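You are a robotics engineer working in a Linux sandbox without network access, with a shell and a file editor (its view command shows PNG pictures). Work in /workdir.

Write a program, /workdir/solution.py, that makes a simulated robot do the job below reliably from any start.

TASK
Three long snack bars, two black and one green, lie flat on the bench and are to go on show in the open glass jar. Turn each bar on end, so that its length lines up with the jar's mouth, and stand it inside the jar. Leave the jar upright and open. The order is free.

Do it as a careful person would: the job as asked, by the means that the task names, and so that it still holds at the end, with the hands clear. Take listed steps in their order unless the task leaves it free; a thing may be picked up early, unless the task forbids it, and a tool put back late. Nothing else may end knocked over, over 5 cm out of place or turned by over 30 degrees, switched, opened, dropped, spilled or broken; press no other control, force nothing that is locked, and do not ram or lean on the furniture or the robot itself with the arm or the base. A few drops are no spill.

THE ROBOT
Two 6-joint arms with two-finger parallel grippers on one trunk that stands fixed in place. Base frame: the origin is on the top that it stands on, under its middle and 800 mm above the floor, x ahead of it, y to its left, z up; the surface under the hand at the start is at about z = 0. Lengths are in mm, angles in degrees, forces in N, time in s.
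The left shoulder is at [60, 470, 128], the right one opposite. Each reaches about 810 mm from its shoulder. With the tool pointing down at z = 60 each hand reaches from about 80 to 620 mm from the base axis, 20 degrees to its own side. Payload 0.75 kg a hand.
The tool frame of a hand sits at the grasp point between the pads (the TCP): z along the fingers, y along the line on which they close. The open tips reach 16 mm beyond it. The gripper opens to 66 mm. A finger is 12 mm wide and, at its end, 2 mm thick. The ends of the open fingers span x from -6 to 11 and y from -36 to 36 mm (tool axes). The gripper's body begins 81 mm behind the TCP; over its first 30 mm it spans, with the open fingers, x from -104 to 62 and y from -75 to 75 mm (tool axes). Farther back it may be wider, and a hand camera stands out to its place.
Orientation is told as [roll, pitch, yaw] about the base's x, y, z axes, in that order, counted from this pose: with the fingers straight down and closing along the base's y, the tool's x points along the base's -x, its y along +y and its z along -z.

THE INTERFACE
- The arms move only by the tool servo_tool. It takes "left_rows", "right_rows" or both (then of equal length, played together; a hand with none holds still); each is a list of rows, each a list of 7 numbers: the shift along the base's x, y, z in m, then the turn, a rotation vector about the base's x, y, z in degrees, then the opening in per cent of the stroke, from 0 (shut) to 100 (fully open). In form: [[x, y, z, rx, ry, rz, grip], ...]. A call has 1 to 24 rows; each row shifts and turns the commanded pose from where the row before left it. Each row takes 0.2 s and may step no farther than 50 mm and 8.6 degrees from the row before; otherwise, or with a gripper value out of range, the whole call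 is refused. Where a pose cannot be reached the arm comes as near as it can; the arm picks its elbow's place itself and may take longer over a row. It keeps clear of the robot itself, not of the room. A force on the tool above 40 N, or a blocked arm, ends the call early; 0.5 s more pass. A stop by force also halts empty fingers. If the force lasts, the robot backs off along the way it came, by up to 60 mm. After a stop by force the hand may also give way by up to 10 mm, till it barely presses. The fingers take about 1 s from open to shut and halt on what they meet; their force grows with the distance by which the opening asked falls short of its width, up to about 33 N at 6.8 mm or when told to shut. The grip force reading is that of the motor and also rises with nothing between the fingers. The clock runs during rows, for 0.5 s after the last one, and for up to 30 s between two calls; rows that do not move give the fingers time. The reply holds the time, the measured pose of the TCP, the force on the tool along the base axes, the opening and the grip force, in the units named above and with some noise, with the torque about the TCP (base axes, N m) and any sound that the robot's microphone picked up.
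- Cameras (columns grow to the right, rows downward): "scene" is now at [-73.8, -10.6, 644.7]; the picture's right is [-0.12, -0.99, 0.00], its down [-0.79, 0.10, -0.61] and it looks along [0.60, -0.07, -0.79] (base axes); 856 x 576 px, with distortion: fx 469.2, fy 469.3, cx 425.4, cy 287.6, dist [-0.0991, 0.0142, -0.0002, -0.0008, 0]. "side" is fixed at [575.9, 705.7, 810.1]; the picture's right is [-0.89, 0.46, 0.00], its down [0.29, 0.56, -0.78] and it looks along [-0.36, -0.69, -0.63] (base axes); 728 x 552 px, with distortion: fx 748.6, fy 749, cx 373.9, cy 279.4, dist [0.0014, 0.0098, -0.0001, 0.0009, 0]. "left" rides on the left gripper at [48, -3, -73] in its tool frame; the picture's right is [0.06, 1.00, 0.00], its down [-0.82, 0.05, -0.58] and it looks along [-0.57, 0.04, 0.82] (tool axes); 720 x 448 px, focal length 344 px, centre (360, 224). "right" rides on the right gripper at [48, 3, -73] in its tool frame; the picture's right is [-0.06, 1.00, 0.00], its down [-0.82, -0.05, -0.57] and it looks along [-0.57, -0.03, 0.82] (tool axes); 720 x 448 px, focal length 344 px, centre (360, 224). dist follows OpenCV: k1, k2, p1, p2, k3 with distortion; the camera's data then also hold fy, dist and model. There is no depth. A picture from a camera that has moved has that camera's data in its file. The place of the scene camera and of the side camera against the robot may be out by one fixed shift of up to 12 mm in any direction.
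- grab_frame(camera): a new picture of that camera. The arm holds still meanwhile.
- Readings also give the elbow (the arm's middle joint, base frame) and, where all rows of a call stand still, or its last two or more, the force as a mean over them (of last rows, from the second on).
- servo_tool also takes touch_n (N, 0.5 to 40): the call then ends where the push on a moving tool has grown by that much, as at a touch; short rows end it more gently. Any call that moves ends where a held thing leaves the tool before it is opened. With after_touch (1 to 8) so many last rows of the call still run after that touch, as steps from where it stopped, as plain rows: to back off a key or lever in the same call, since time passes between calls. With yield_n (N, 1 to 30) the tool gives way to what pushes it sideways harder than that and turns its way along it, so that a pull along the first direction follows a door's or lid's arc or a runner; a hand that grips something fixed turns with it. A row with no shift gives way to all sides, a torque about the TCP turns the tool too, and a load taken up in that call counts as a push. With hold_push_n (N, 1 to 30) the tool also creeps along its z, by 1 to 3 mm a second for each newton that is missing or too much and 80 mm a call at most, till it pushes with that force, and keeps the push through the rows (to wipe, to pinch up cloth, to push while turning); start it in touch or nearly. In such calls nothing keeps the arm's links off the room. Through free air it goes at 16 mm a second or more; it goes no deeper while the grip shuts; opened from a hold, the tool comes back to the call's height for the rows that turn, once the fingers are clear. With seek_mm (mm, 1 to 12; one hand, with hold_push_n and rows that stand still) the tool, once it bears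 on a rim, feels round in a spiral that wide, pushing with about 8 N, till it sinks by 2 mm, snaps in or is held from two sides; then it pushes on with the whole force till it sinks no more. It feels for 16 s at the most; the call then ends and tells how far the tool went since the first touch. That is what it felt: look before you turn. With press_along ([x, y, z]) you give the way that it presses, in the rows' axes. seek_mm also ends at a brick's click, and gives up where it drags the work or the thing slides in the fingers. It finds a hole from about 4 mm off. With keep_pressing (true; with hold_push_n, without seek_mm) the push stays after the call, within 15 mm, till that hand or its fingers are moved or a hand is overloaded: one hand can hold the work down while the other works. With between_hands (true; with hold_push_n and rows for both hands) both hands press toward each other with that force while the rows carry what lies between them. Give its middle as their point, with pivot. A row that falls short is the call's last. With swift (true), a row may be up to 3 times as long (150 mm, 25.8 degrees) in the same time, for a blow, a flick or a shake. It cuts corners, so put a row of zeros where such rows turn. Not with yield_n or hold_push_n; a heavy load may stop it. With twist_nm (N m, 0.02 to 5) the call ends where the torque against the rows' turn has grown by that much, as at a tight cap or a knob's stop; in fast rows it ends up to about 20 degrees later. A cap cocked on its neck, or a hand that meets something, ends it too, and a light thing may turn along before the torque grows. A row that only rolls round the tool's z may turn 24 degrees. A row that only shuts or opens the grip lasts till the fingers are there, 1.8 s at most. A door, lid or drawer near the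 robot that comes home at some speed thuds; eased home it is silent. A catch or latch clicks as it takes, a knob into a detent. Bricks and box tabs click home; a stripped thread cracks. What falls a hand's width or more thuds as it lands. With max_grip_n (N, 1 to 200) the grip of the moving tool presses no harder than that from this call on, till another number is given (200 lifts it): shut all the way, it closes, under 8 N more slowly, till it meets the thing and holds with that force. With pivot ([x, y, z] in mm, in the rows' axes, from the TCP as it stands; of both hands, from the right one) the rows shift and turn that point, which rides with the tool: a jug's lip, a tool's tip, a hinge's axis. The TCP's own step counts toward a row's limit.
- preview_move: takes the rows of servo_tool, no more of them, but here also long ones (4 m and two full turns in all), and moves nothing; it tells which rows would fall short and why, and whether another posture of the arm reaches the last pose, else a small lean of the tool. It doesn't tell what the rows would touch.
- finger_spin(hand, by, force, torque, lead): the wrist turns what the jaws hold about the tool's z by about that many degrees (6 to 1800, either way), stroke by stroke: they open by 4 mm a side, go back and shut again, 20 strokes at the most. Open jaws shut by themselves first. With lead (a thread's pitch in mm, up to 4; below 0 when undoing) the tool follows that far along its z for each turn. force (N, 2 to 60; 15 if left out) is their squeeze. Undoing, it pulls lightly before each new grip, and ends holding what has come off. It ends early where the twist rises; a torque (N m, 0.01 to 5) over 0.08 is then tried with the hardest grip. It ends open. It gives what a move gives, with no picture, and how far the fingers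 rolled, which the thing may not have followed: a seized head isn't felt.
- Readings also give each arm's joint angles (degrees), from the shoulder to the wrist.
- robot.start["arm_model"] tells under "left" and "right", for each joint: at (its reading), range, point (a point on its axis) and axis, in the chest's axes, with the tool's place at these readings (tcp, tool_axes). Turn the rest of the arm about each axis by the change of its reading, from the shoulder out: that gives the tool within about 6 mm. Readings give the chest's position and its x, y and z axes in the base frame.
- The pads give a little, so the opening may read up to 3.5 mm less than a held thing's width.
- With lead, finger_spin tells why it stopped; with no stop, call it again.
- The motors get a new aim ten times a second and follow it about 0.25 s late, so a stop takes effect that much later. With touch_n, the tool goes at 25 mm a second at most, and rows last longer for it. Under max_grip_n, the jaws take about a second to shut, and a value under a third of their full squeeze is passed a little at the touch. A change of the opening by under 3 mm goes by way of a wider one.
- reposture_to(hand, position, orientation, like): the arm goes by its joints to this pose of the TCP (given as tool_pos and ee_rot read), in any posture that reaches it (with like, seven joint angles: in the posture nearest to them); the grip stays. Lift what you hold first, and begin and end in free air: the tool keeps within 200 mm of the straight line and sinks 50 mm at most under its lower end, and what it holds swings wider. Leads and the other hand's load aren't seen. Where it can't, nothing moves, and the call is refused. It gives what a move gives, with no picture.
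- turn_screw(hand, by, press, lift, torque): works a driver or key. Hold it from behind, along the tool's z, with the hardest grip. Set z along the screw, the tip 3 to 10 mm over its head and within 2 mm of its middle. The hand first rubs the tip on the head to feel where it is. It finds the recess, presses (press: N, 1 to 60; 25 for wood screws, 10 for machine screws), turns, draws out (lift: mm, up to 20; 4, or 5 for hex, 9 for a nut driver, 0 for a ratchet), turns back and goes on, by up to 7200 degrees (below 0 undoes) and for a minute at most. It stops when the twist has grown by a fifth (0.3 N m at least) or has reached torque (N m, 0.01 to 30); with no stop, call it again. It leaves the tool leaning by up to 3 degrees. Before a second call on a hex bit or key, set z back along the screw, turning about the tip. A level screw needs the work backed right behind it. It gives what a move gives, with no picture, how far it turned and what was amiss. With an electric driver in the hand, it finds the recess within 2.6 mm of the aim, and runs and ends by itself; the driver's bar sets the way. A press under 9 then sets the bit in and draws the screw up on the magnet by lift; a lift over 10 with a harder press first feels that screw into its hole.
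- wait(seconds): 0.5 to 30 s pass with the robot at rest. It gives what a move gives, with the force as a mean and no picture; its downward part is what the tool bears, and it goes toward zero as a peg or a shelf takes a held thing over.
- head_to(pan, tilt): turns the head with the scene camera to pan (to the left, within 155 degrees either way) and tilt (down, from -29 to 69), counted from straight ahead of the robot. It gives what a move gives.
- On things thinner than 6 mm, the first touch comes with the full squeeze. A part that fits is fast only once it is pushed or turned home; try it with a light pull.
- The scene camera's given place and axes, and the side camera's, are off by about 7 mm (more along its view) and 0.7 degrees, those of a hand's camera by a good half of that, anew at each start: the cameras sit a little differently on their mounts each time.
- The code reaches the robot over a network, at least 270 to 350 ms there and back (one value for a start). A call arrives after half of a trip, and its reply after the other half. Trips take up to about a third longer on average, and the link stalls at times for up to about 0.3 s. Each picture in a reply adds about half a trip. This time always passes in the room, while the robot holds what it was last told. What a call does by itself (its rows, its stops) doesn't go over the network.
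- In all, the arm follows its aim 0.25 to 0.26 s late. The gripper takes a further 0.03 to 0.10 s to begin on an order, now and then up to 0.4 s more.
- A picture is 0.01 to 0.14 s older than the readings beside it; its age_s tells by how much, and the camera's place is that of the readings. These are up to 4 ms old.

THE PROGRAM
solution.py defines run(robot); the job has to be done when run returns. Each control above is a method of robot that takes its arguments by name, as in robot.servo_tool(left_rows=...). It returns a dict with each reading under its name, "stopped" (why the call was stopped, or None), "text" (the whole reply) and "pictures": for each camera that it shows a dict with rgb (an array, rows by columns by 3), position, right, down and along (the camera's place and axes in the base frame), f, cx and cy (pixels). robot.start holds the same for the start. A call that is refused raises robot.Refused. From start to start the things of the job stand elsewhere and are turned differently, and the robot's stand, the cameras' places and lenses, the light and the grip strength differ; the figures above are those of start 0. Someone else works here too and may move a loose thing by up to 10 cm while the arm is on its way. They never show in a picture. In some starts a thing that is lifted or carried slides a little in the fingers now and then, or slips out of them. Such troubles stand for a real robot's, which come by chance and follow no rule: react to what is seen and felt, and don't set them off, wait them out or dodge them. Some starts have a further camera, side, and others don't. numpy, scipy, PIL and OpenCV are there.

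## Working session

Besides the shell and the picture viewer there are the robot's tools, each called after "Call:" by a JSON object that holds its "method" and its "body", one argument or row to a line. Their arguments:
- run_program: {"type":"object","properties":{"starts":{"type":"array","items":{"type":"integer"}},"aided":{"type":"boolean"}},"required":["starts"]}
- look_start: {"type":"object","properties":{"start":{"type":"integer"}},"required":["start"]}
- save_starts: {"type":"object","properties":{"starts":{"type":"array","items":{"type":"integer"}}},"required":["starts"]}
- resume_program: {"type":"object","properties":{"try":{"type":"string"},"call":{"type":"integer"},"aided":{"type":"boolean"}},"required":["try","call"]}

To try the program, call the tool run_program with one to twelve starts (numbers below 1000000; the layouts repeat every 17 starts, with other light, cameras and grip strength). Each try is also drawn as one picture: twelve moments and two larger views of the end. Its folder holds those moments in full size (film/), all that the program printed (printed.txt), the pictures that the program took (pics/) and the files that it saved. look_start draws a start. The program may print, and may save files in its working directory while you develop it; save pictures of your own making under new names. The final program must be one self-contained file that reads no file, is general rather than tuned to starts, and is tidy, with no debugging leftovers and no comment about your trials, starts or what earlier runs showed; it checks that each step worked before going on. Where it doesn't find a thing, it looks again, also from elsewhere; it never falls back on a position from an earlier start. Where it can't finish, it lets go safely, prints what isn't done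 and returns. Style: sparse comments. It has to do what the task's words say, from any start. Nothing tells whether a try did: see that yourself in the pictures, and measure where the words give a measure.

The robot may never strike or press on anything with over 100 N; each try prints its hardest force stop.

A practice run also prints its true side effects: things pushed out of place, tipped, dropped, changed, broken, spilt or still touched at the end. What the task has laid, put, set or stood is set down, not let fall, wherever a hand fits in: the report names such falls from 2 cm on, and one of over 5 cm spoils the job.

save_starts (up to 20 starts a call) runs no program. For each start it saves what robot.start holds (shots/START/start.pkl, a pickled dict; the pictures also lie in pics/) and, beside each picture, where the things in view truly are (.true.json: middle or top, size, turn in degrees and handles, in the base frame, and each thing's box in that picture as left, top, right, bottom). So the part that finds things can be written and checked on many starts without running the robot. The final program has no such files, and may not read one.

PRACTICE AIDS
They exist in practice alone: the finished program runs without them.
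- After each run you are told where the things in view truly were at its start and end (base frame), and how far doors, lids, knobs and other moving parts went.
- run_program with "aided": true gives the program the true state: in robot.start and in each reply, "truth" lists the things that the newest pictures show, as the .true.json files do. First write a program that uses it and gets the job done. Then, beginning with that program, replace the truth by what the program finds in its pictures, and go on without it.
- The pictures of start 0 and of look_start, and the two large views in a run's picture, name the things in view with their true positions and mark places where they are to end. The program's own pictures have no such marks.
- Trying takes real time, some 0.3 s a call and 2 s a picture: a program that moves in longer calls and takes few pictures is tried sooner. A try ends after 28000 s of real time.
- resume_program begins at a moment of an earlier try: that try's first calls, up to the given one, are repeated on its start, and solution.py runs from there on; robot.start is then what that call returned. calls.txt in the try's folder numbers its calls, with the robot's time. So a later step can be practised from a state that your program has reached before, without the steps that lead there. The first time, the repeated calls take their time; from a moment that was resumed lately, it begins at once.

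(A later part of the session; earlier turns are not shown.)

```bash
cd /workdir/dev; ls; wc -l p*.py; cat build.sh; cat p0_head.py p1_vis.py
```

```text
a_probe.py
build.sh
calls.py
ds.py
e1.py
e2.py
e3.py
e4.py
e5.py
e6.py
e_depth.py
e_edge.py
e_probe.py
e_replay.py
e_res2.py
e_search.py
fake.py
hang.py
hang2.py
kin.py
land.sh
last.sh
lg.sh
lib0.py
logs.py
main.py
main_old.py
maps.pkl
maps2.pkl
mk_replay.py
mont.py
p0_head.py
p1_vis.py
p2_scene.py
p3_plan.py
p4_job.py
spy.py
t.py
t2.log
t2.py
t3.log
t_bar.py
t_chk.py
t_chk2.py
t_drift.py
t_end.py
t_end2.py
t_end3.py
t_hang.py
t_hang2.py
t_hold.py
t_lean.py
t_lean2.py
t_lean3.py
t_pitch.py
t_rim.py
t_rim2.py
t_rim3.py
t_self.py
tl.py
v_all.py
v_bar.py
v_edge.py
v_in.py
v_lean.py
v_prof.py
v_rim.py
z1.py
   82 p0_head.py
  250 p1_vis.py
  139 p2_scene.py
  231 p3_plan.py
  475 p4_job.py
 1177 total
cd /workdir/dev; cat p0_head.py p1_vis.py p2_scene.py p3_plan.py p4_job.py > main.py
if [ "$1" = final ]; then cp main.py ../solution.py; else cat main.py spy.py $2 > ../solution.py; fi
"""Stands three snack bars on end in a glass jar.

Each bar is pinched at one end with the hand leaning far back, which leaves it hanging upright once
the hand leans over the jar. A bar that can't be taken so is first laid down somewhere better.
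Lengths are in mm, angles in degrees, places in the base frame unless said otherwise.
"""
import itertools
from collections import Counter, namedtuple

import cv2
import numpy as np
from scipy import ndimage, optimize
from scipy.sparse import csgraph
from scipy.spatial.transform import Rotation

WANTED = Counter(black=2, green=1)
OUTLINE = {'black': 0.85, 'green': 0.6}  # how well a bar's outline fits where all of it shows
BAR_HALF, BAR_WIDTH, BAR_MID = 62.5, 34.0, 10.0
PINCH_AT = 13 - BAR_HALF
JAR_OUT, JAR_IN, JAR_TOP, JAR_FLOOR = 50.0, 46.5, 164.0, 4.0
TIP = np.array([3.5, 0, 16.0])  # the hand's frame sits here in the tool frame, between the fingertips
STROKE = 66.0
SIGN = {'left': -1.0, 'right': 1.0}
EX, EY, UP = np.eye(3)

Bar = namedtuple('Bar', 'colour centre axes')


class Trouble(Exception):
    """A step did not go as planned."""


def norm(v):
    return np.linalg.norm(v, axis=-1)


def unit(v):
    return v / np.maximum(norm(v), 1e-9)[..., None]


def turn(axis, deg):
    """Rotation matrices about axis 0, 1 or 2."""
    a = np.radians(deg)
    i, j = (axis + 1) % 3, (axis + 2) % 3
    m = np.zeros(np.shape(a) + (3, 3))
    m[..., axis, axis] = 1
    m[..., i, i] = m[..., j, j] = np.cos(a)
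    m[..., j, i], m[..., i, j] = np.sin(a), -np.sin(a)
    return m


def heading(az):
    return turn(2, az)[..., 0]


def azimuth(v):
    return np.degrees(np.arctan2(v[..., 1], v[..., 0]))


def wrap(deg, period=360):
    return (deg + period / 2) % period - period / 2


def flat(p):
    return p * (1, 1, 0)


def rotvec(m):
    return Rotation.from_matrix(m).as_rotvec(degrees=True)


def place(points, origin, axes):
    """Points of a body frame in the base frame, for one pose or many."""
    return origin[..., None, :] + points @ np.swapaxes(axes, -1, -2)


def segment_distance(points, a, b):
    d = b - a
    t = np.clip(((points - a) * d).sum(-1) / (d * d).sum(-1), 0, 1)
    return norm(points - a - t[..., None] * d)


# ---------------------------------------------------------------- pictures

class View:
    """A picture, as log brightness and colour, with its camera."""

    def __init__(self, picture, pos=None, axes=None):
        self.rgb = np.log(cv2.GaussianBlur(picture['rgb'].astype(np.float32), (0, 0), 0.7) + 8)
        self.dark = -self.rgb.mean(2)
        self.tint = {'black': self.dark, 'green': self.rgb[..., 1] - self.rgb[..., 2]}
        self.pos = np.array(picture['position'], float) if pos is None else pos
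        self.axes = np.array([picture[k] for k in ('right', 'down', 'along')]) if axes is None else axes
        self.focal = np.array([picture['f'], picture.get('fy', picture['f'])])
        self.centre = np.array([picture['cx'], picture['cy']]) - 0.5
        self.dist = picture.get('dist')

    def project(self, points):
        c = (points - self.pos) @ self.axes.T
        n = c[..., :2] / np.maximum(c[..., 2:], 1)
        if self.dist is not None:
            k1, k2, _, _, k3 = self.dist
            r2 = np.minimum((n * n).sum(-1, keepdims=True), 2.5)
            n = n * (1 + r2 * (k1 + r2 * (k2 + r2 * k3)))
        return n * self.focal + self.centre

    def cover(self, points, grow=0):
        """Mask of the convex hull of points."""
        mask = np.zeros(self.dark.shape, np.uint8)
        hull = cv2.convexHull(np.clip(self.project(points), -5000, 5000).round().astype(np.int32))
        cv2.fillConvexPoly(mask, hull, 1)
        cv2.polylines(mask, [hull], True, 1, 1 + 2 * grow)
        return mask > 0

    def step(self, image, points, outward, reach=(1.2, 3.0)):
        """How much higher the image is inside an outline than outside; NaN where hidden."""
        at = self.project(points)
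        d = unit(self.project(points + outward) - at)
        return sum(sample(image, at - r * d) - sample(image, at + r * d) for r in reach) / len(reach)


def sample(image, uv):
    grid = uv.astype(np.float32).reshape(-1, uv.shape[-2], 2)
    out = cv2.remap(image, grid, None, cv2.INTER_LINEAR, borderValue=(np.nan,) * 4)
    return out.reshape(uv.shape[:-1] + image.shape[2:])


def rate(step, full):
    """Mean of the steps along an outline, each counted as 1 at the most."""
    return np.nan_to_num(np.clip(step / full, -1, 1)).mean(-1)


def best_fit(score, start, span, tries=3000):
    """The parameters within start +- span that score highest, and their score."""
    start, span = np.asarray(start, float), np.asarray(span, float)
    x = np.random.default_rng(0).uniform(-1, 1, (tries, len(start)))
    x[:tries // 2] *= 0.5
    first = np.concatenate([score(start + part * span) for part in np.array_split(x, tries // 1000)])
    found = optimize.differential_evolution(
        lambda p: -score(start + p.T * span), [(-1, 1)] * len(start), strategy='randtobest1bin',
        init=x[np.argsort(-first)[:80]], maxiter=50, tol=1e-4, recombination=0.9,
        seed=0, polish=False, vectorized=True, updating='deferred')
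    return start + found.x * span, -found.fun


def disc(radius):
    return cv2.getStructuringElement(cv2.MORPH_ELLIPSE, (2 * int(radius) + 1,) * 2)


def mirrored(points):
    return np.concatenate([points, points * (1, -1, 1)])


def camera_mount(side):
    """Nominal place and axes of a hand's camera in the hand's frame."""
    s = SIGN[side]
    along = unit(np.array([-0.574, -0.0345 * s, 0.818]))
    down = unit(np.cross(along, [-0.06 * s, 0.998, 0]))
    return np.array([48, 3 * s, -73.4]) - TIP, np.array([np.cross(down, along), down, along])


def fit_mount(picture, side, opening):
    """Where the camera really sits on the hand, from the outline of the fingertips."""
    corners = np.array([[13.5, 0, -25], [5.2, 0, 0], [-5, 0, 0], [-11, 1.8, -16]]) + opening / 2 * EY
    normals = [(1, 0, 0.3), (0, -1, 0.3), (-1, -1, 0)]
    points = mirrored(np.concatenate([np.linspace(a, b, 12)[1:-1] for a, b in zip(corners, corners[1:])]))
    outward = mirrored(np.repeat(normals, 10, 0))
    view = View(picture, *camera_mount(side))
    shift, score = best_fit(lambda x: rate(view.step(view.dark, points - x[:, None], outward), 1.2),
                            np.zeros(3), [11, 10, 13], 6000)
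    return view.pos + shift, score


def fit_scene_camera(view):
    """The shift and yaw that make the arms' base plates fall on their outline in the picture."""
    corners = np.array([[-25, 412, 0], [18, 368, 0], [103, 368, 0], [162, 428, 5], [162, 490, 5]], float)
    points = mirrored(np.concatenate([np.linspace(a, b, 10)[1:-1] for a, b in zip(corners, corners[1:])]))
    outward = mirrored(np.repeat(np.cross(np.diff(corners, axis=0), UP), 8, 0)) / 50

    def score(x):
        seen = place(points - view.pos - x[:, None, :3], view.pos, turn(2, -x[:, 3]))
        return rate(view.step(view.dark, seen, outward), 1.2)
    return best_fit(score, np.zeros(4), [35, 35, 30, 2], 8000)


# ---------------------------------------------------------------- bars

def bar_looks(r, g, b):
    """How much a log colour, less that of the background, is like each kind of bar."""
    return {'black': np.clip(-(r + g + b) / 1.5 - 0.4, 0, 1) * (r - b < 0.25) * (g - b < 0.25),
            'green': np.clip((g - b) / 0.2 - 0.3, 0, 1) * (r - g < 0.02) * (r - g > -0.1 - 0.3 * (g - b))}


def bar_sides(along):
    """Points on a lying bar's long edges and their outward directions, in its own frame."""
    half = np.interp(np.abs(along), [34, 44], [15.5, BAR_WIDTH / 2])
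    return mirrored(np.stack([along, half, 0 * along], 1)), mirrored(np.tile(EY, (len(along), 1)))


def bar_ends(ends, inner):
    points = np.concatenate([np.linspace([61.3 * end, inner, 0], [61.3 * end, 16, 0], 5) for end in ends])
    return mirrored(points), mirrored(np.sign(points) * EX)


def belly_sides():
    """Like bar_sides, for a bar that has come to rest on its narrow side."""
    along = np.linspace(-40, 40, 17)
    points = np.stack([along, np.interp(np.abs(along), [30, 44], [10.4, 4]), 0 * along], 1)
    return mirrored(points), mirrored(np.tile(EY, (len(along), 1)))


# Outlines, as parts with their weights.
FROM_ABOVE = [(0.7, bar_sides(np.linspace(-59, 59, 16))), (0.3, bar_ends([-1, 1], 3))]
FROM_BEHIND = [(0.45, bar_sides(np.linspace(-40, 25, 10))), (0.45, bar_sides(np.linspace(-61.5, -44, 10))),
               (0.1, bar_ends([-1], 10))]
ON_EDGE = [(1.0, belly_sides())]


def fit_bar(view, bar, span, parts, tries):
    """A bar's pose and how well it fits; span is for the shifts along and turns about its own x, y and z."""
    end_on = parts is FROM_BEHIND
    pivot = -BAR_HALF * EX * end_on

    def pose(x):
        axes = bar.axes @ turn(2, x[..., 5]) @ turn(1, x[..., 4]) @ turn(0, x[..., 3])
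        return bar.centre + (pivot + x[..., :3]) @ bar.axes.T - axes @ pivot, axes

    def score(x):
        centre, axes = pose(x)

        def step(points, outward):
            return view.step(view.tint[bar.colour], place(points, centre, axes), place(outward, 0 * centre, axes))
        total = sum(weight * rate(step(*part), 0.6 if end_on else 0.8) for weight, part in parts)
        if end_on:
            # Beyond the end, the long edges must have stopped.
            points, outward = bar_sides(np.linspace(-64, -70, 4))
            total -= 0.3 * rate(np.max([np.abs(step(points + k * outward, outward)) for k in (0, 1.5, 3)], 0), 0.6)
        return total
    x, quality = best_fit(score, np.zeros(6), span, tries)
    return Bar(bar.colour, *pose(x)), quality / OUTLINE[bar.colour]


def fit_droop(view, centre, axes):
    """By what angle a pinched bar's far end has swung from its place, from its outline seen end on."""
    background = np.array([[-32, y, z] for y in range(-8, 9, 2) for z in range(20, 30, 2)])
    background = np.median(sample(view.rgb, view.project(place(background, centre, axes))), 0)
    unlike = np.minimum(norm(view.rgb - background), 0.35)
    near_flanks = mirrored(np.linspace([-32, 16.3, 1], [-32, 11.7, 8], 8)), mirrored(np.tile([0, 0.84, 0.55], (8, 1)))
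    far_back = np.linspace([32, -7, BAR_MID], [32, 7, BAR_MID], 8), np.tile(UP, (8, 1))

    def score(x):
        turned = axes @ turn(2, x[:, 5]) @ turn(1, x[:, 4]) @ turn(0, x[:, 3])
        middle = centre + (PINCH_AT * EX + x[:, :3]) @ axes.T - turned @ (PINCH_AT * EX)
        return sum(rate(view.step(unlike, place(points, middle, turned), place(outward, 0 * middle, turned)), 0.35)
                   for points, outward in (near_flanks, far_back)) / 2
    x, quality = best_fit(score, np.zeros(6), [0, 2, 6, 8, 10, 8], 6000)
    return np.clip(-x[4], -4, 7) if quality > 0.5 else 0


# ---------------------------------------------------------------- jar

def ring(n):
    return heading(np.arange(n) * 360 / n)


def jar_points(jar):
    return np.concatenate([jar + JAR_OUT * ring(24) + z * UP for z in (0, JAR_TOP)])


def glass(step, full=0.03):
    """Like rate, for the faint edges of glass: strong edges belong to other things."""
    return rate(np.where(np.abs(step) < 0.25, step, 0), full)


def jar_silhouette(view, base):
    """How well the jar's silhouette fits at each of these places."""
    away = flat(base - view.pos)
    axes = turn(2, azimuth(away))
    edge = 90 + np.degrees(np.arcsin(np.clip(JAR_OUT / norm(away).mean(), 0, 0.3)))
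    far, near = heading(np.linspace(-edge, edge, 14)), heading(np.linspace(edge, 360 - edge, 14))
    sides = mirrored(np.tile(heading(edge), (12, 1)))
    heights = np.r_[[JAR_TOP] * 14, [0] * 14, np.tile(np.linspace(8, JAR_TOP - 8, 12), 2)]
    outward = np.concatenate([far, near, sides])
    points = place(JAR_OUT * outward + heights[:, None] * UP, base, axes)
    return glass(view.step(view.dark, points, place(outward, 0 * base, axes), (1.2, 2.2)), 0.05)


def find_jar(view):
    """The place on the bench where the jar's silhouette fits best, and how well."""
    ys = np.arange(-480, 481, 3.0)
    rows = [np.stack([x + 0 * ys, ys, 0 * ys], 1) for x in np.arange(60, 600, 3.0)]
    scores = np.concatenate([jar_silhouette(view, row) for row in rows])
    return best_fit(lambda x: jar_silhouette(view, x), np.concatenate(rows)[scores.argmax()], [6, 6, 0], 1000)


def fit_rim(view, mouth, axes, span):
    """The middle of the jar's mouth in a picture from above it, and how well the rim fits."""
    outward = ring(60) @ axes.T

    def edge(x, radius, reach, full=0.03):
        return glass(view.step(view.dark, x[:, None] + radius * outward, outward, reach), full)

    def rough(x):
        # A thin dark line with nothing outside it, and the wall's inner edge.
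        return (0.65 * edge(x, JAR_OUT - 0.3, (1.2, 2.5)) - 0.25 * edge(x, JAR_OUT - 1.5, (1.2,))
                - 0.6 * edge(x, JAR_OUT + 3.3, (1.2, 2.5)) + 0.35 * edge(x, JAR_IN, (1.2,)))

    def fine(x):
        return 0.7 * edge(x, JAR_OUT - 0.3, (1.0,), 0.05) + 0.3 * edge(x, JAR_IN, (1.0,), 0.05)
    mouth, quality = best_fit(rough, mouth, [span, span, 0.85 * span], 1400 * span)
    return best_fit(fine, mouth, [3, 3, 5], 2000)[0], quality


def fit_lean(view, mouth):
    """How far the jar seems to lean, which is the arm's own error, and how well its floor fits."""
    def lean(x):
        return turn(0, x[..., 0]) @ turn(1, x[..., 1])

    def score(x):
        points = place(JAR_IN * ring(60) - (JAR_TOP - JAR_FLOOR) * UP, mouth, lean(x))
        return glass(-view.step(view.dark, points, ring(60)), 0.05)
    x, quality = best_fit(score, [0, 0], [9, 9])
    return lean(x), quality


def contents(view, mouth, axes):
    """The share of the jar's mouth that shows each colour, from above it."""
    inner = view.cover(place(0.9 * JAR_IN * ring(24), mouth, axes))
    r, g, b = (view.rgb[inner] - np.median(view.rgb[inner], 0)).T
    return {colour: (look > 0.5).mean() for colour, look in bar_looks(r, g, b).items()}
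```

```bash
cd /workdir/dev; cat p2_scene.py p3_plan.py
```

```text
# ---------------------------------------------------------------- the bench from above

CELL, CORNER = 2.0, np.array([-120.0, -760.0, 0])
GRID = CORNER + CELL * np.stack([*np.indices((420, 760)), np.zeros((420, 760))], -1)


def grown(mask, mm):
    return ndimage.distance_transform_edt(~mask) * CELL <= mm if mask.any() else mask


def opened(mask, mm):
    return grown(~grown(~mask, mm), mm)


def cell_of(points):
    cell = np.clip(((points - CORNER) / CELL)[..., :2].round().astype(int), 0, np.array(GRID.shape[:2]) - 1)
    return cell[..., 0], cell[..., 1]


def from_above(view, image, z=0):
    return sample(image.astype(np.float32), view.project(GRID + z * UP))


def even_cells(view, glassy=False):
    """Cells without an edge; in glassy parts of the picture only strong edges count."""
    slope = np.hypot(*np.gradient(cv2.GaussianBlur(view.rgb, (0, 0), 1.2), axis=(0, 1))).max(2)
    return from_above(view, slope - 0.05 * glassy) < 0.022


def open_bench(even):
    """The largest smooth stretch in front of the robot."""
    labels = ndimage.label(~grown(~even, 16))[0]
    middle = labels[(np.abs(GRID[..., 0] - 300) < 220) & (np.abs(GRID[..., 1]) < 330) & (labels > 0)]
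    if not middle.size:
        raise Trouble('the bench is not in view')
    return labels == np.bincount(middle).argmax()


def off_bench_colour(view, bench, z=0):
    """Log colour of each cell, less that of the bench around it."""
    def blur(a):
        small = cv2.resize(a.astype(np.float32), None, fx=0.25, fy=0.25, interpolation=cv2.INTER_AREA)
        return cv2.resize(cv2.GaussianBlur(small, (0, 0), 12), bench.shape[::-1])
    top = from_above(view, view.rgb, z)
    weight = np.repeat(bench[..., None], 3, -1) & np.isfinite(top)
    local = (blur(np.where(weight, top, 0)) + 1e-3 * np.nanmean(top[bench], 0)) / (blur(weight) + 1e-3)
    return np.nan_to_num(top - local)


def own_parts():
    """The arms' bases and the foot of the head's post, as convex footprints with heights."""
    parts = [(52 * ring(16), 12), (42 * ring(16), 45)]
    for y in (-470, 470):
        box = [[-135, y - 52, 0], [0, y - 52, 0], [0, y + 52, 0], [-135, y + 52, 0]]
        parts += [((60, y, 0) + 111 * heading(np.arange(22.5, 360, 45)), 8),
                  ((60, y, 0) + 66 * ring(16), 100), (np.array(box, float), 80)]
    return parts


def own_mask(view, grow):
    return np.any([view.cover(np.concatenate([foot, foot + z * UP]), grow) for foot, z in own_parts()], 0)


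def bar_points(bar):
    corners = np.array(list(itertools.product((-1, 1), repeat=3))) * (BAR_HALF, BAR_WIDTH / 2, BAR_MID)
    return place(corners, bar.centre, bar.axes)


def bar_distance(points, bar):
    beyond = np.abs((points - bar.centre) @ bar.axes) - (BAR_HALF, BAR_WIDTH / 2, BAR_MID)
    return norm(np.maximum(beyond, 0)) + np.minimum(beyond.max(-1), 0)


def bar_kernels():
    x, y = CELL * (np.indices((85, 85)) - 42)
    for az in range(0, 180, 6):
        u = heading(az)
        along, across = np.abs(x * u[0] + y * u[1]), np.abs(y * u[0] - x * u[1])
        inside = (along < 60) & (across < 15)
        sides = (along < 60) & (across > 21) & (across < 29)
        ends = (along > 67) & (along < 77) & (across < 17)
        yield az, (inside / inside.sum() - 0.6 * sides / sides.sum() - 0.4 * ends / ends.sum()).astype(np.float32)


def find_bars(view, hidden):
    """All that looks like a bar lying on the bench, as (rating, bar), the best first."""
    bench = open_bench(even_cells(view))
    looks = bar_looks(*off_bench_colour(view, bench, BAR_MID).transpose(2, 0, 1))
    own = ~(from_above(view, own_mask(view, 2) | hidden, BAR_MID) < 0.5)
    near_bench = grown(bench, 30)
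    found = []
    for colour, look in looks.items():
        look = np.where(own, 0, look).astype(np.float32)
        angles, match = zip(*[(az, cv2.filter2D(look, -1, kernel)) for az, kernel in bar_kernels()])
        which, match = np.argmax(match, 0), np.max(match, 0)
        match[(GRID[..., 0] > 640) | ~grown(bench, 110)] = 0
        for _ in range(6):
            cell = np.unravel_index(match.argmax(), match.shape)
            if match[cell] < 0.4:
                break
            guess = Bar(colour, GRID[cell] + BAR_MID * UP, turn(2, angles[which[cell]]))
            bar, outline = fit_bar(view, guess, [6, 6, 0, 0, 0, 6], FROM_ABOVE, 1000)
            gap = bar_distance(GRID + BAR_MID * UP, bar)
            around = near_bench[(gap > 8) & (gap < 20)].mean()
            found.append(((match[cell] + outline + around) / 3, bar))
            match[gap < 14] = 0
    return sorted(found, key=lambda f: -f[0])


def height_map(view, jar, bars, filled):
    """How high the other things may stand on each cell, given what they hide from the camera."""
    glassy = view.cover(jar_points(jar), 3)
    known = np.any([own_mask(view, 5), glassy & filled] + [view.cover(bar_points(b), 6) for b in bars], 0)
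    even = even_cells(view, glassy)
    bench = open_bench(even)
    cleared = from_above(view, known) > 0.5
    bare = ndimage.binary_dilation(bench | cleared & grown(bench, 60), np.ones((3, 3)), 12, even | cleared)
    taken = opened(~grown(bare, 2), 5)

    def hides(mask, z):
        shadow = flat(view.pos) + (GRID - flat(view.pos)) * view.pos[2] / (view.pos[2] - z)
        return sample(mask.astype(np.float32), ((shadow - CORNER) / CELL)[..., 1::-1])

    # A tub's white wall hardly shows against the bench, but the coloured lid above it does.
    lids = hides(opened((np.ptp(off_bench_colour(view, bench), axis=2) > 0.3) & ~cleared, 25), 65) > 0.5
    heights = 75.0 * (lids & grown(taken, 20))
    limit = np.where(grown(lids, 60), 75, 120)
    limit[(GRID[..., 0] > 510) | (np.abs(GRID[..., 1]) > 640)] = 450
    standing = np.ones(heights.shape, bool)
    for z in np.r_[0:125:5, 125:450:25]:
        standing &= ~(hides(taken, z) < 0.5) & (z < limit)
        heights[standing] = np.maximum(heights[standing], z + (5 if z < 125 else 25))
    heights[GRID[..., 0] < -70] = 0
    for foot, z in own_parts():
        cells = cv2.fillConvexPoly(np.zeros(heights.shape, np.uint8), ((foot - CORNER) / CELL)[:, 1::-1].astype(np.int32), 1)
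        heights = np.maximum(heights, z * cells)
    return heights


# ---------------------------------------------------------------- arms and free space

DOWN = np.diag([-1.0, 1.0, -1.0])
FLANGE = np.array([[0, 0, 1.0], [0, 1, 0], [-1, 0, 0]])
WRIST_TO_TIP = TIP + 200 * UP
LOW = np.array([-125, -70, 27, -167, 16, -167.0])
HIGH = np.array([125, 65, 170, 167, 119, 167.0])
HOME = np.array([0, -18, 86, 0, 112, 0.0])

Poses = namedtuple('Poses', 'pos axes')


def shoulder(side):
    return np.array([60, -470 * SIGN[side], 128.0])


def forward(side, q):
    """The hand's place and axes, the elbow and the wrist for these joint angles."""
    s = SIGN[side]
    upper = turn(2, s * q[..., 0]) @ turn(1, q[..., 1])
    fore = upper @ turn(1, q[..., 2] - 90)
    elbow = shoulder(side) + upper @ (60, 0, 300)
    wrist = elbow + 300 * fore[..., 0]
    axes = fore @ turn(0, s * q[..., 3]) @ turn(1, q[..., 4]) @ turn(0, s * q[..., 5]) @ FLANGE
    return wrist + axes @ WRIST_TO_TIP, axes, elbow, wrist


def inverse(side, pos, axes):
    """Joint angles with the wrist bent down; out of reach they lie outside LOW and HIGH."""
    s, upper, kink = SIGN[side], np.hypot(60, 300), np.arctan2(60, 300)
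    wrist = pos - axes @ WRIST_TO_TIP - shoulder(side)
    bend = np.arccos(np.clip((norm(wrist) ** 2 - upper ** 2 - 300 ** 2) / (600 * upper), -1, 1))
    lift = (np.arctan2(norm(flat(wrist)), wrist[..., 2]) - kink
            - np.arctan2(300 * np.sin(bend), upper + 300 * np.cos(bend)))
    fore = turn(2, azimuth(wrist)) @ turn(1, np.degrees(lift + bend + kink) - 90)
    m = np.swapaxes(fore, -1, -2) @ axes @ FLANGE.T
    return np.degrees(np.stack([
        s * np.radians(azimuth(wrist)), lift, bend + kink, s * np.arctan2(m[..., 1, 0], -m[..., 2, 0]),
        np.arccos(np.clip(m[..., 0, 0], -1, 1)), s * np.arctan2(m[..., 0, 1], m[..., 0, 2])], -1))


def slack(q):
    return np.minimum(q - LOW, HIGH - q).min(-1)


def hand_axes(tilt, roll=0, lean=0):
    """Fingers down, then tilted to point ahead along x, closing along y."""
    return turn(0, lean) @ turn(1, -tilt) @ DOWN @ turn(2, roll)


def placed(poses, origin, axes):
    return Poses(place(poses.pos, origin, axes), axes[..., None, :, :] @ poses.axes)


def hand_spheres(opening, load):
    """Rows of x, y, z and radius in the hand's frame; load is the pose there of a held bar."""
    rows = []
    for depth in (3, 12, 24, 40, 58, 78):
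        r = min(1.5 + 0.24 * depth, 17)
        rows += [(a * (5 + 0.33 * depth - r), b * (opening / 2 + r), -depth, r) for a in (-1, 1) for b in (-1, 1)]
    rows += [(x, y, -112, 22) for x in (-14, 10) for y in (-56, -19, 19, 56)]
    rows += [(42, -8, -102, 18), (42, 8, -102, 18), (-82, 0, -122, 27), (-50, 0, -130, 27), (-55, 0, -160, 27)]
    rows += [(0, 0, z, 40) for z in (-150, -185, -216)]
    if load is not None:
        rows += [(*(load.pos + load.axes @ (x, y, 0)), 10) for x in np.linspace(-53, 53, 6) for y in (-8, 8)]
    return np.array(rows)


def arm_spheres(side, q, hand):
    pos, axes, elbow, wrist = forward(side, q)
    t = np.linspace(0, 1, 8)[:, None]
    links = [a[..., None, :] + t * (b - a)[..., None, :] for a, b in ((wrist, elbow), (elbow, shoulder(side)))]
    centres = np.concatenate([place(hand[:, :3], pos, axes), links[0][..., 1:, :], links[1][..., :5, :]], -2)
    return centres, np.r_[hand[:, 3], [38] * 12], elbow, wrist


class Room:
    """What the arms have to keep clear of."""
    LEVELS = np.array([10, 25, 50, 75, 100, 125, 170, 450])

    def __init__(self, heights, jar=None, bars=()):
        self.jar, self.bars = jar, list(bars)
        below = np.r_[0, self.LEVELS[:-1]]
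        layers = [cv2.distanceTransform((heights <= z).astype(np.uint8), cv2.DIST_L2, 5) for z in below]
        self.gaps = CELL * np.minimum(np.stack(layers, -1), 500)

    def distance(self, points, without=()):
        x, z = points[..., 0], points[..., 2]
        found = [np.hypot(self.gaps[cell_of(points)], np.maximum(z[..., None] - self.LEVELS, 0)).min(-1),
                 np.hypot(np.maximum(525 - x, 0), np.maximum(270 - z, 0)),  # shelf and scale display
                 segment_distance(points, np.zeros(3), np.array([-110, 0, 620])) - 30]  # the head's post
        if self.jar is not None and not any(self.jar is thing for thing in without):
            found.append(np.hypot(np.maximum(norm(flat(points - self.jar)) - JAR_OUT, 0), np.maximum(z - JAR_TOP, 0)))
        found += [bar_distance(points, bar) for bar in self.bars if not any(bar is thing for thing in without)]
        return np.min(found, 0)

    def clearance(self, side, q, opening=STROKE, load=None, without=(), bench=False):
        """The least gap round an arm, with the other one at home."""
        hand = hand_spheres(opening, load)
        centres, radii, elbow, wrist = arm_spheres(side, q, hand)
        other = forward('left' if side == 'right' else 'right', HOME)
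        gaps = np.minimum(self.distance(centres, without), segment_distance(centres, other[0], other[3]) - 115)
        gaps = np.minimum(gaps, segment_distance(centres, other[2], other[3]) - 60)
        if bench:
            gaps = np.minimum(gaps, centres[..., 2])
        outer = np.flatnonzero(hand[:, 2] > -140)
        elbow, wrist = elbow[..., None, :], wrist[..., None, :]
        own = np.minimum(segment_distance(centres[..., outer, :], shoulder(side), elbow) - 45,
                         segment_distance(centres[..., outer, :], elbow, (wrist * 3 + elbow) / 4) - 15)
        foot = segment_distance(centres[..., outer, :], flat(shoulder(side)), shoulder(side) - 40 * UP) - 108
        return np.minimum((gaps - radii).min(-1), np.minimum(3 * (own - radii[outer]), foot - radii[outer]).min(-1))

    def margin(self, side, poses, need, **options):
        """For runs of poses: how much room is to spare, in mm of gap or degrees of joint travel."""
        q = inverse(side, *poses)
        margin = np.array(slack(q).min(-1))
        margin[np.abs(np.diff(q, axis=-2)).max((-1, -2), initial=0) > 90] = -1
        ok = margin > 0
        if ok.any():
            margin[ok] = np.minimum(margin[ok], (self.clearance(side, q[ok], **options) - need).min(-1))
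        return margin

    def route(self, side, start, goal, **options):
        """Joint waypoints of a short free way."""
        def gaps(q):
            return self.clearance(side, q, bench=True, **options)
        ends = gaps(np.array([start, goal]))
        weights = np.array([1, 1, 1, 0.4, 0.6, 0.25])

        def free(q):
            off = [norm((q - end) * weights) for end in (start, goal)]
            need = np.minimum(wish, np.minimum(ends[0] - 1 + 0.5 * off[0], ends[1] - 1 + 0.5 * off[1]))
            return gaps(q) >= need
        rng = np.random.default_rng(0)
        for wish, spread in ((50, 12), (35, 22), (20, 35)):
            nodes = start + rng.random((300, 1)) * (goal - start) + rng.normal(0, spread, (300, 6))
            nodes = np.clip(nodes, LOW, HIGH)
            nodes = np.concatenate([[start, goal], nodes[free(nodes)][:80]])
            cost = norm((nodes[:, None] - nodes) * weights) + 6
            for _ in range(250):
                before = csgraph.dijkstra(cost, indices=1, return_predecessors=True)[1]
                if before[0] < 0:
                    break
                way = [0]
                while way[-1] != 1:
                    way.append(before[way[-1]])
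                blocked = [(a, b) for a, b in zip(way, way[1:])
                           if not free(np.linspace(nodes[a], nodes[b], int(cost[a, b] / 1.5))).all()]
                if not blocked:
                    return nodes[way]
                for a, b in blocked:
                    cost[a, b] = cost[b, a] = 0
        raise Trouble(f'no free way for the {side} arm')


# ---------------------------------------------------------------- grasps, in the frame of the bar or jar

class Grasp:
    """The hand's poses on its way to a lying bar: high, looking, above and gripping."""

    def __init__(self, along, tilt, lean=0, opening=STROKE, end_on=False):
        axes = hand_axes(tilt, 0, lean)
        height = 8 if end_on else 1 + 5 * np.sin(np.radians(abs(tilt))) + opening / 2 * np.sin(np.radians(abs(lean)))
        grip = np.array([along, 0, height - BAR_MID])
        above = grip + (22 if end_on else 38) * turn(0, lean) @ UP
        if end_on:
            look = np.array([-BAR_HALF - 28, 0, 45])
        else:
            look = -axes @ (camera_mount('left')[0] * (1, 0, 1) + 185 * turn(1, -27) @ UP)
        self.poses = Poses(np.array([look + 80 * UP, look, above, grip]), np.array([axes] * 4))
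        self.load = Poses(-grip @ axes, axes.T)
        self.lift = Poses(grip + np.outer([0, 50, 110], UP), np.array([axes] * 3))
        self.along, self.tilt, self.opening, self.end_on = along, tilt, opening, end_on
        self.cost = abs(along) / 12 + abs(tilt + 5) / 8 + abs(lean) / 2 + (STROKE - opening) / 4

    def level(self):
        """The same hold without a lean, as the bar sits once it is lifted."""
        return Grasp(self.along, self.tilt, 0, 56, self.end_on)

    def margin(self, room, side, centre, axes, bar):
        pos = self.poses.pos
        steps = np.array([pos[0], (pos[0] + pos[1]) / 2, pos[1], (pos[1] + pos[2]) / 2, pos[2], pos[3]])
        down = placed(Poses(steps, np.array([self.poses.axes[0]] * 6)), centre, axes)
        return np.minimum(
            room.margin(side, down, np.array([16, 16, 14, 6, 4, 3]), opening=self.opening, without=[bar]),
            room.margin(side, placed(self.lift, centre, axes), np.array([-99, -99, 8]), opening=BAR_WIDTH,
                        load=self.load, without=[bar]))


PINCH = Grasp(PINCH_AT, 54, end_on=True)
LIFTS = [Grasp(along, tilt, lean, opening) for along, tilt, lean, opening in itertools.product(
    (0, -22, 22, -42, 42), (-5, -25, 15, 32, -40), (0, -15, 15), (STROKE, 52)) if not lean or abs(along) < 30]

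# Per bar: the fingertips' offset along the stack, their height over the mouth and the hand's tilt.
SLOTS = [[(6, 135, 36), (18, 50, 33), (26, 5, 30), (34, -40, 29)],
         [(-10, 135, 36), (-8, 70, 35), (8, 10, 30), (17, -27, 29)],
         [(-22, 135, 36), (-22, 60, 35), (-12, 15, 30), (-3, -17, 27)]]
STEEP = (0, 6, 12, 18)
AZIMUTHS = np.arange(0, 360, 10.0)


def way_in(count, extra, droop=0):
    """The hand's poses from looking at the jar to letting go; extra tilt helps at long reach."""
    rows = np.array(SLOTS[count], float)
    rows += np.outer([1, 0.4, 0, 0], [-110 * np.radians(extra), 0, extra])
    rows += np.outer(np.maximum(droop, [0, 0, droop, droop]), [0, 1.2 * (droop > 0), 1])
    look = (-235 * np.tan(np.radians(14 + extra)), 150, 34 + extra)
    rows = np.vstack([look, rows])
    return Poses(rows[:, :1] * EX + rows[:, 1:2] * UP, hand_axes(rows[:, 2], 180))


def way_in_margin(room, side, az, count, extra):
    poses = placed(way_in(count, extra), room.jar + JAR_TOP * UP, turn(2, az))
    return room.margin(side, poses, 20, opening=BAR_WIDTH, without=[room.jar])


def overview():
    """The hand's pose for a look at the bench round the origin."""
    axes = hand_axes(-15)
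    return Poses(-(camera_mount('left')[0] * (1, 0, 1) + 340 * turn(1, -22) @ UP)[None] @ axes.T, axes[None])


def staging_spots():
    x, y, az = np.meshgrid(np.arange(130, 471, 40.0), np.arange(-400, 401, 40.0), np.arange(0, 360, 15.0))
    return np.stack([x, y, BAR_MID + 0 * x], -1).reshape(-1, 3), turn(2, az.ravel())


def flipped(bar):
    return bar.axes @ turn(2, np.array([0, 180]))
```

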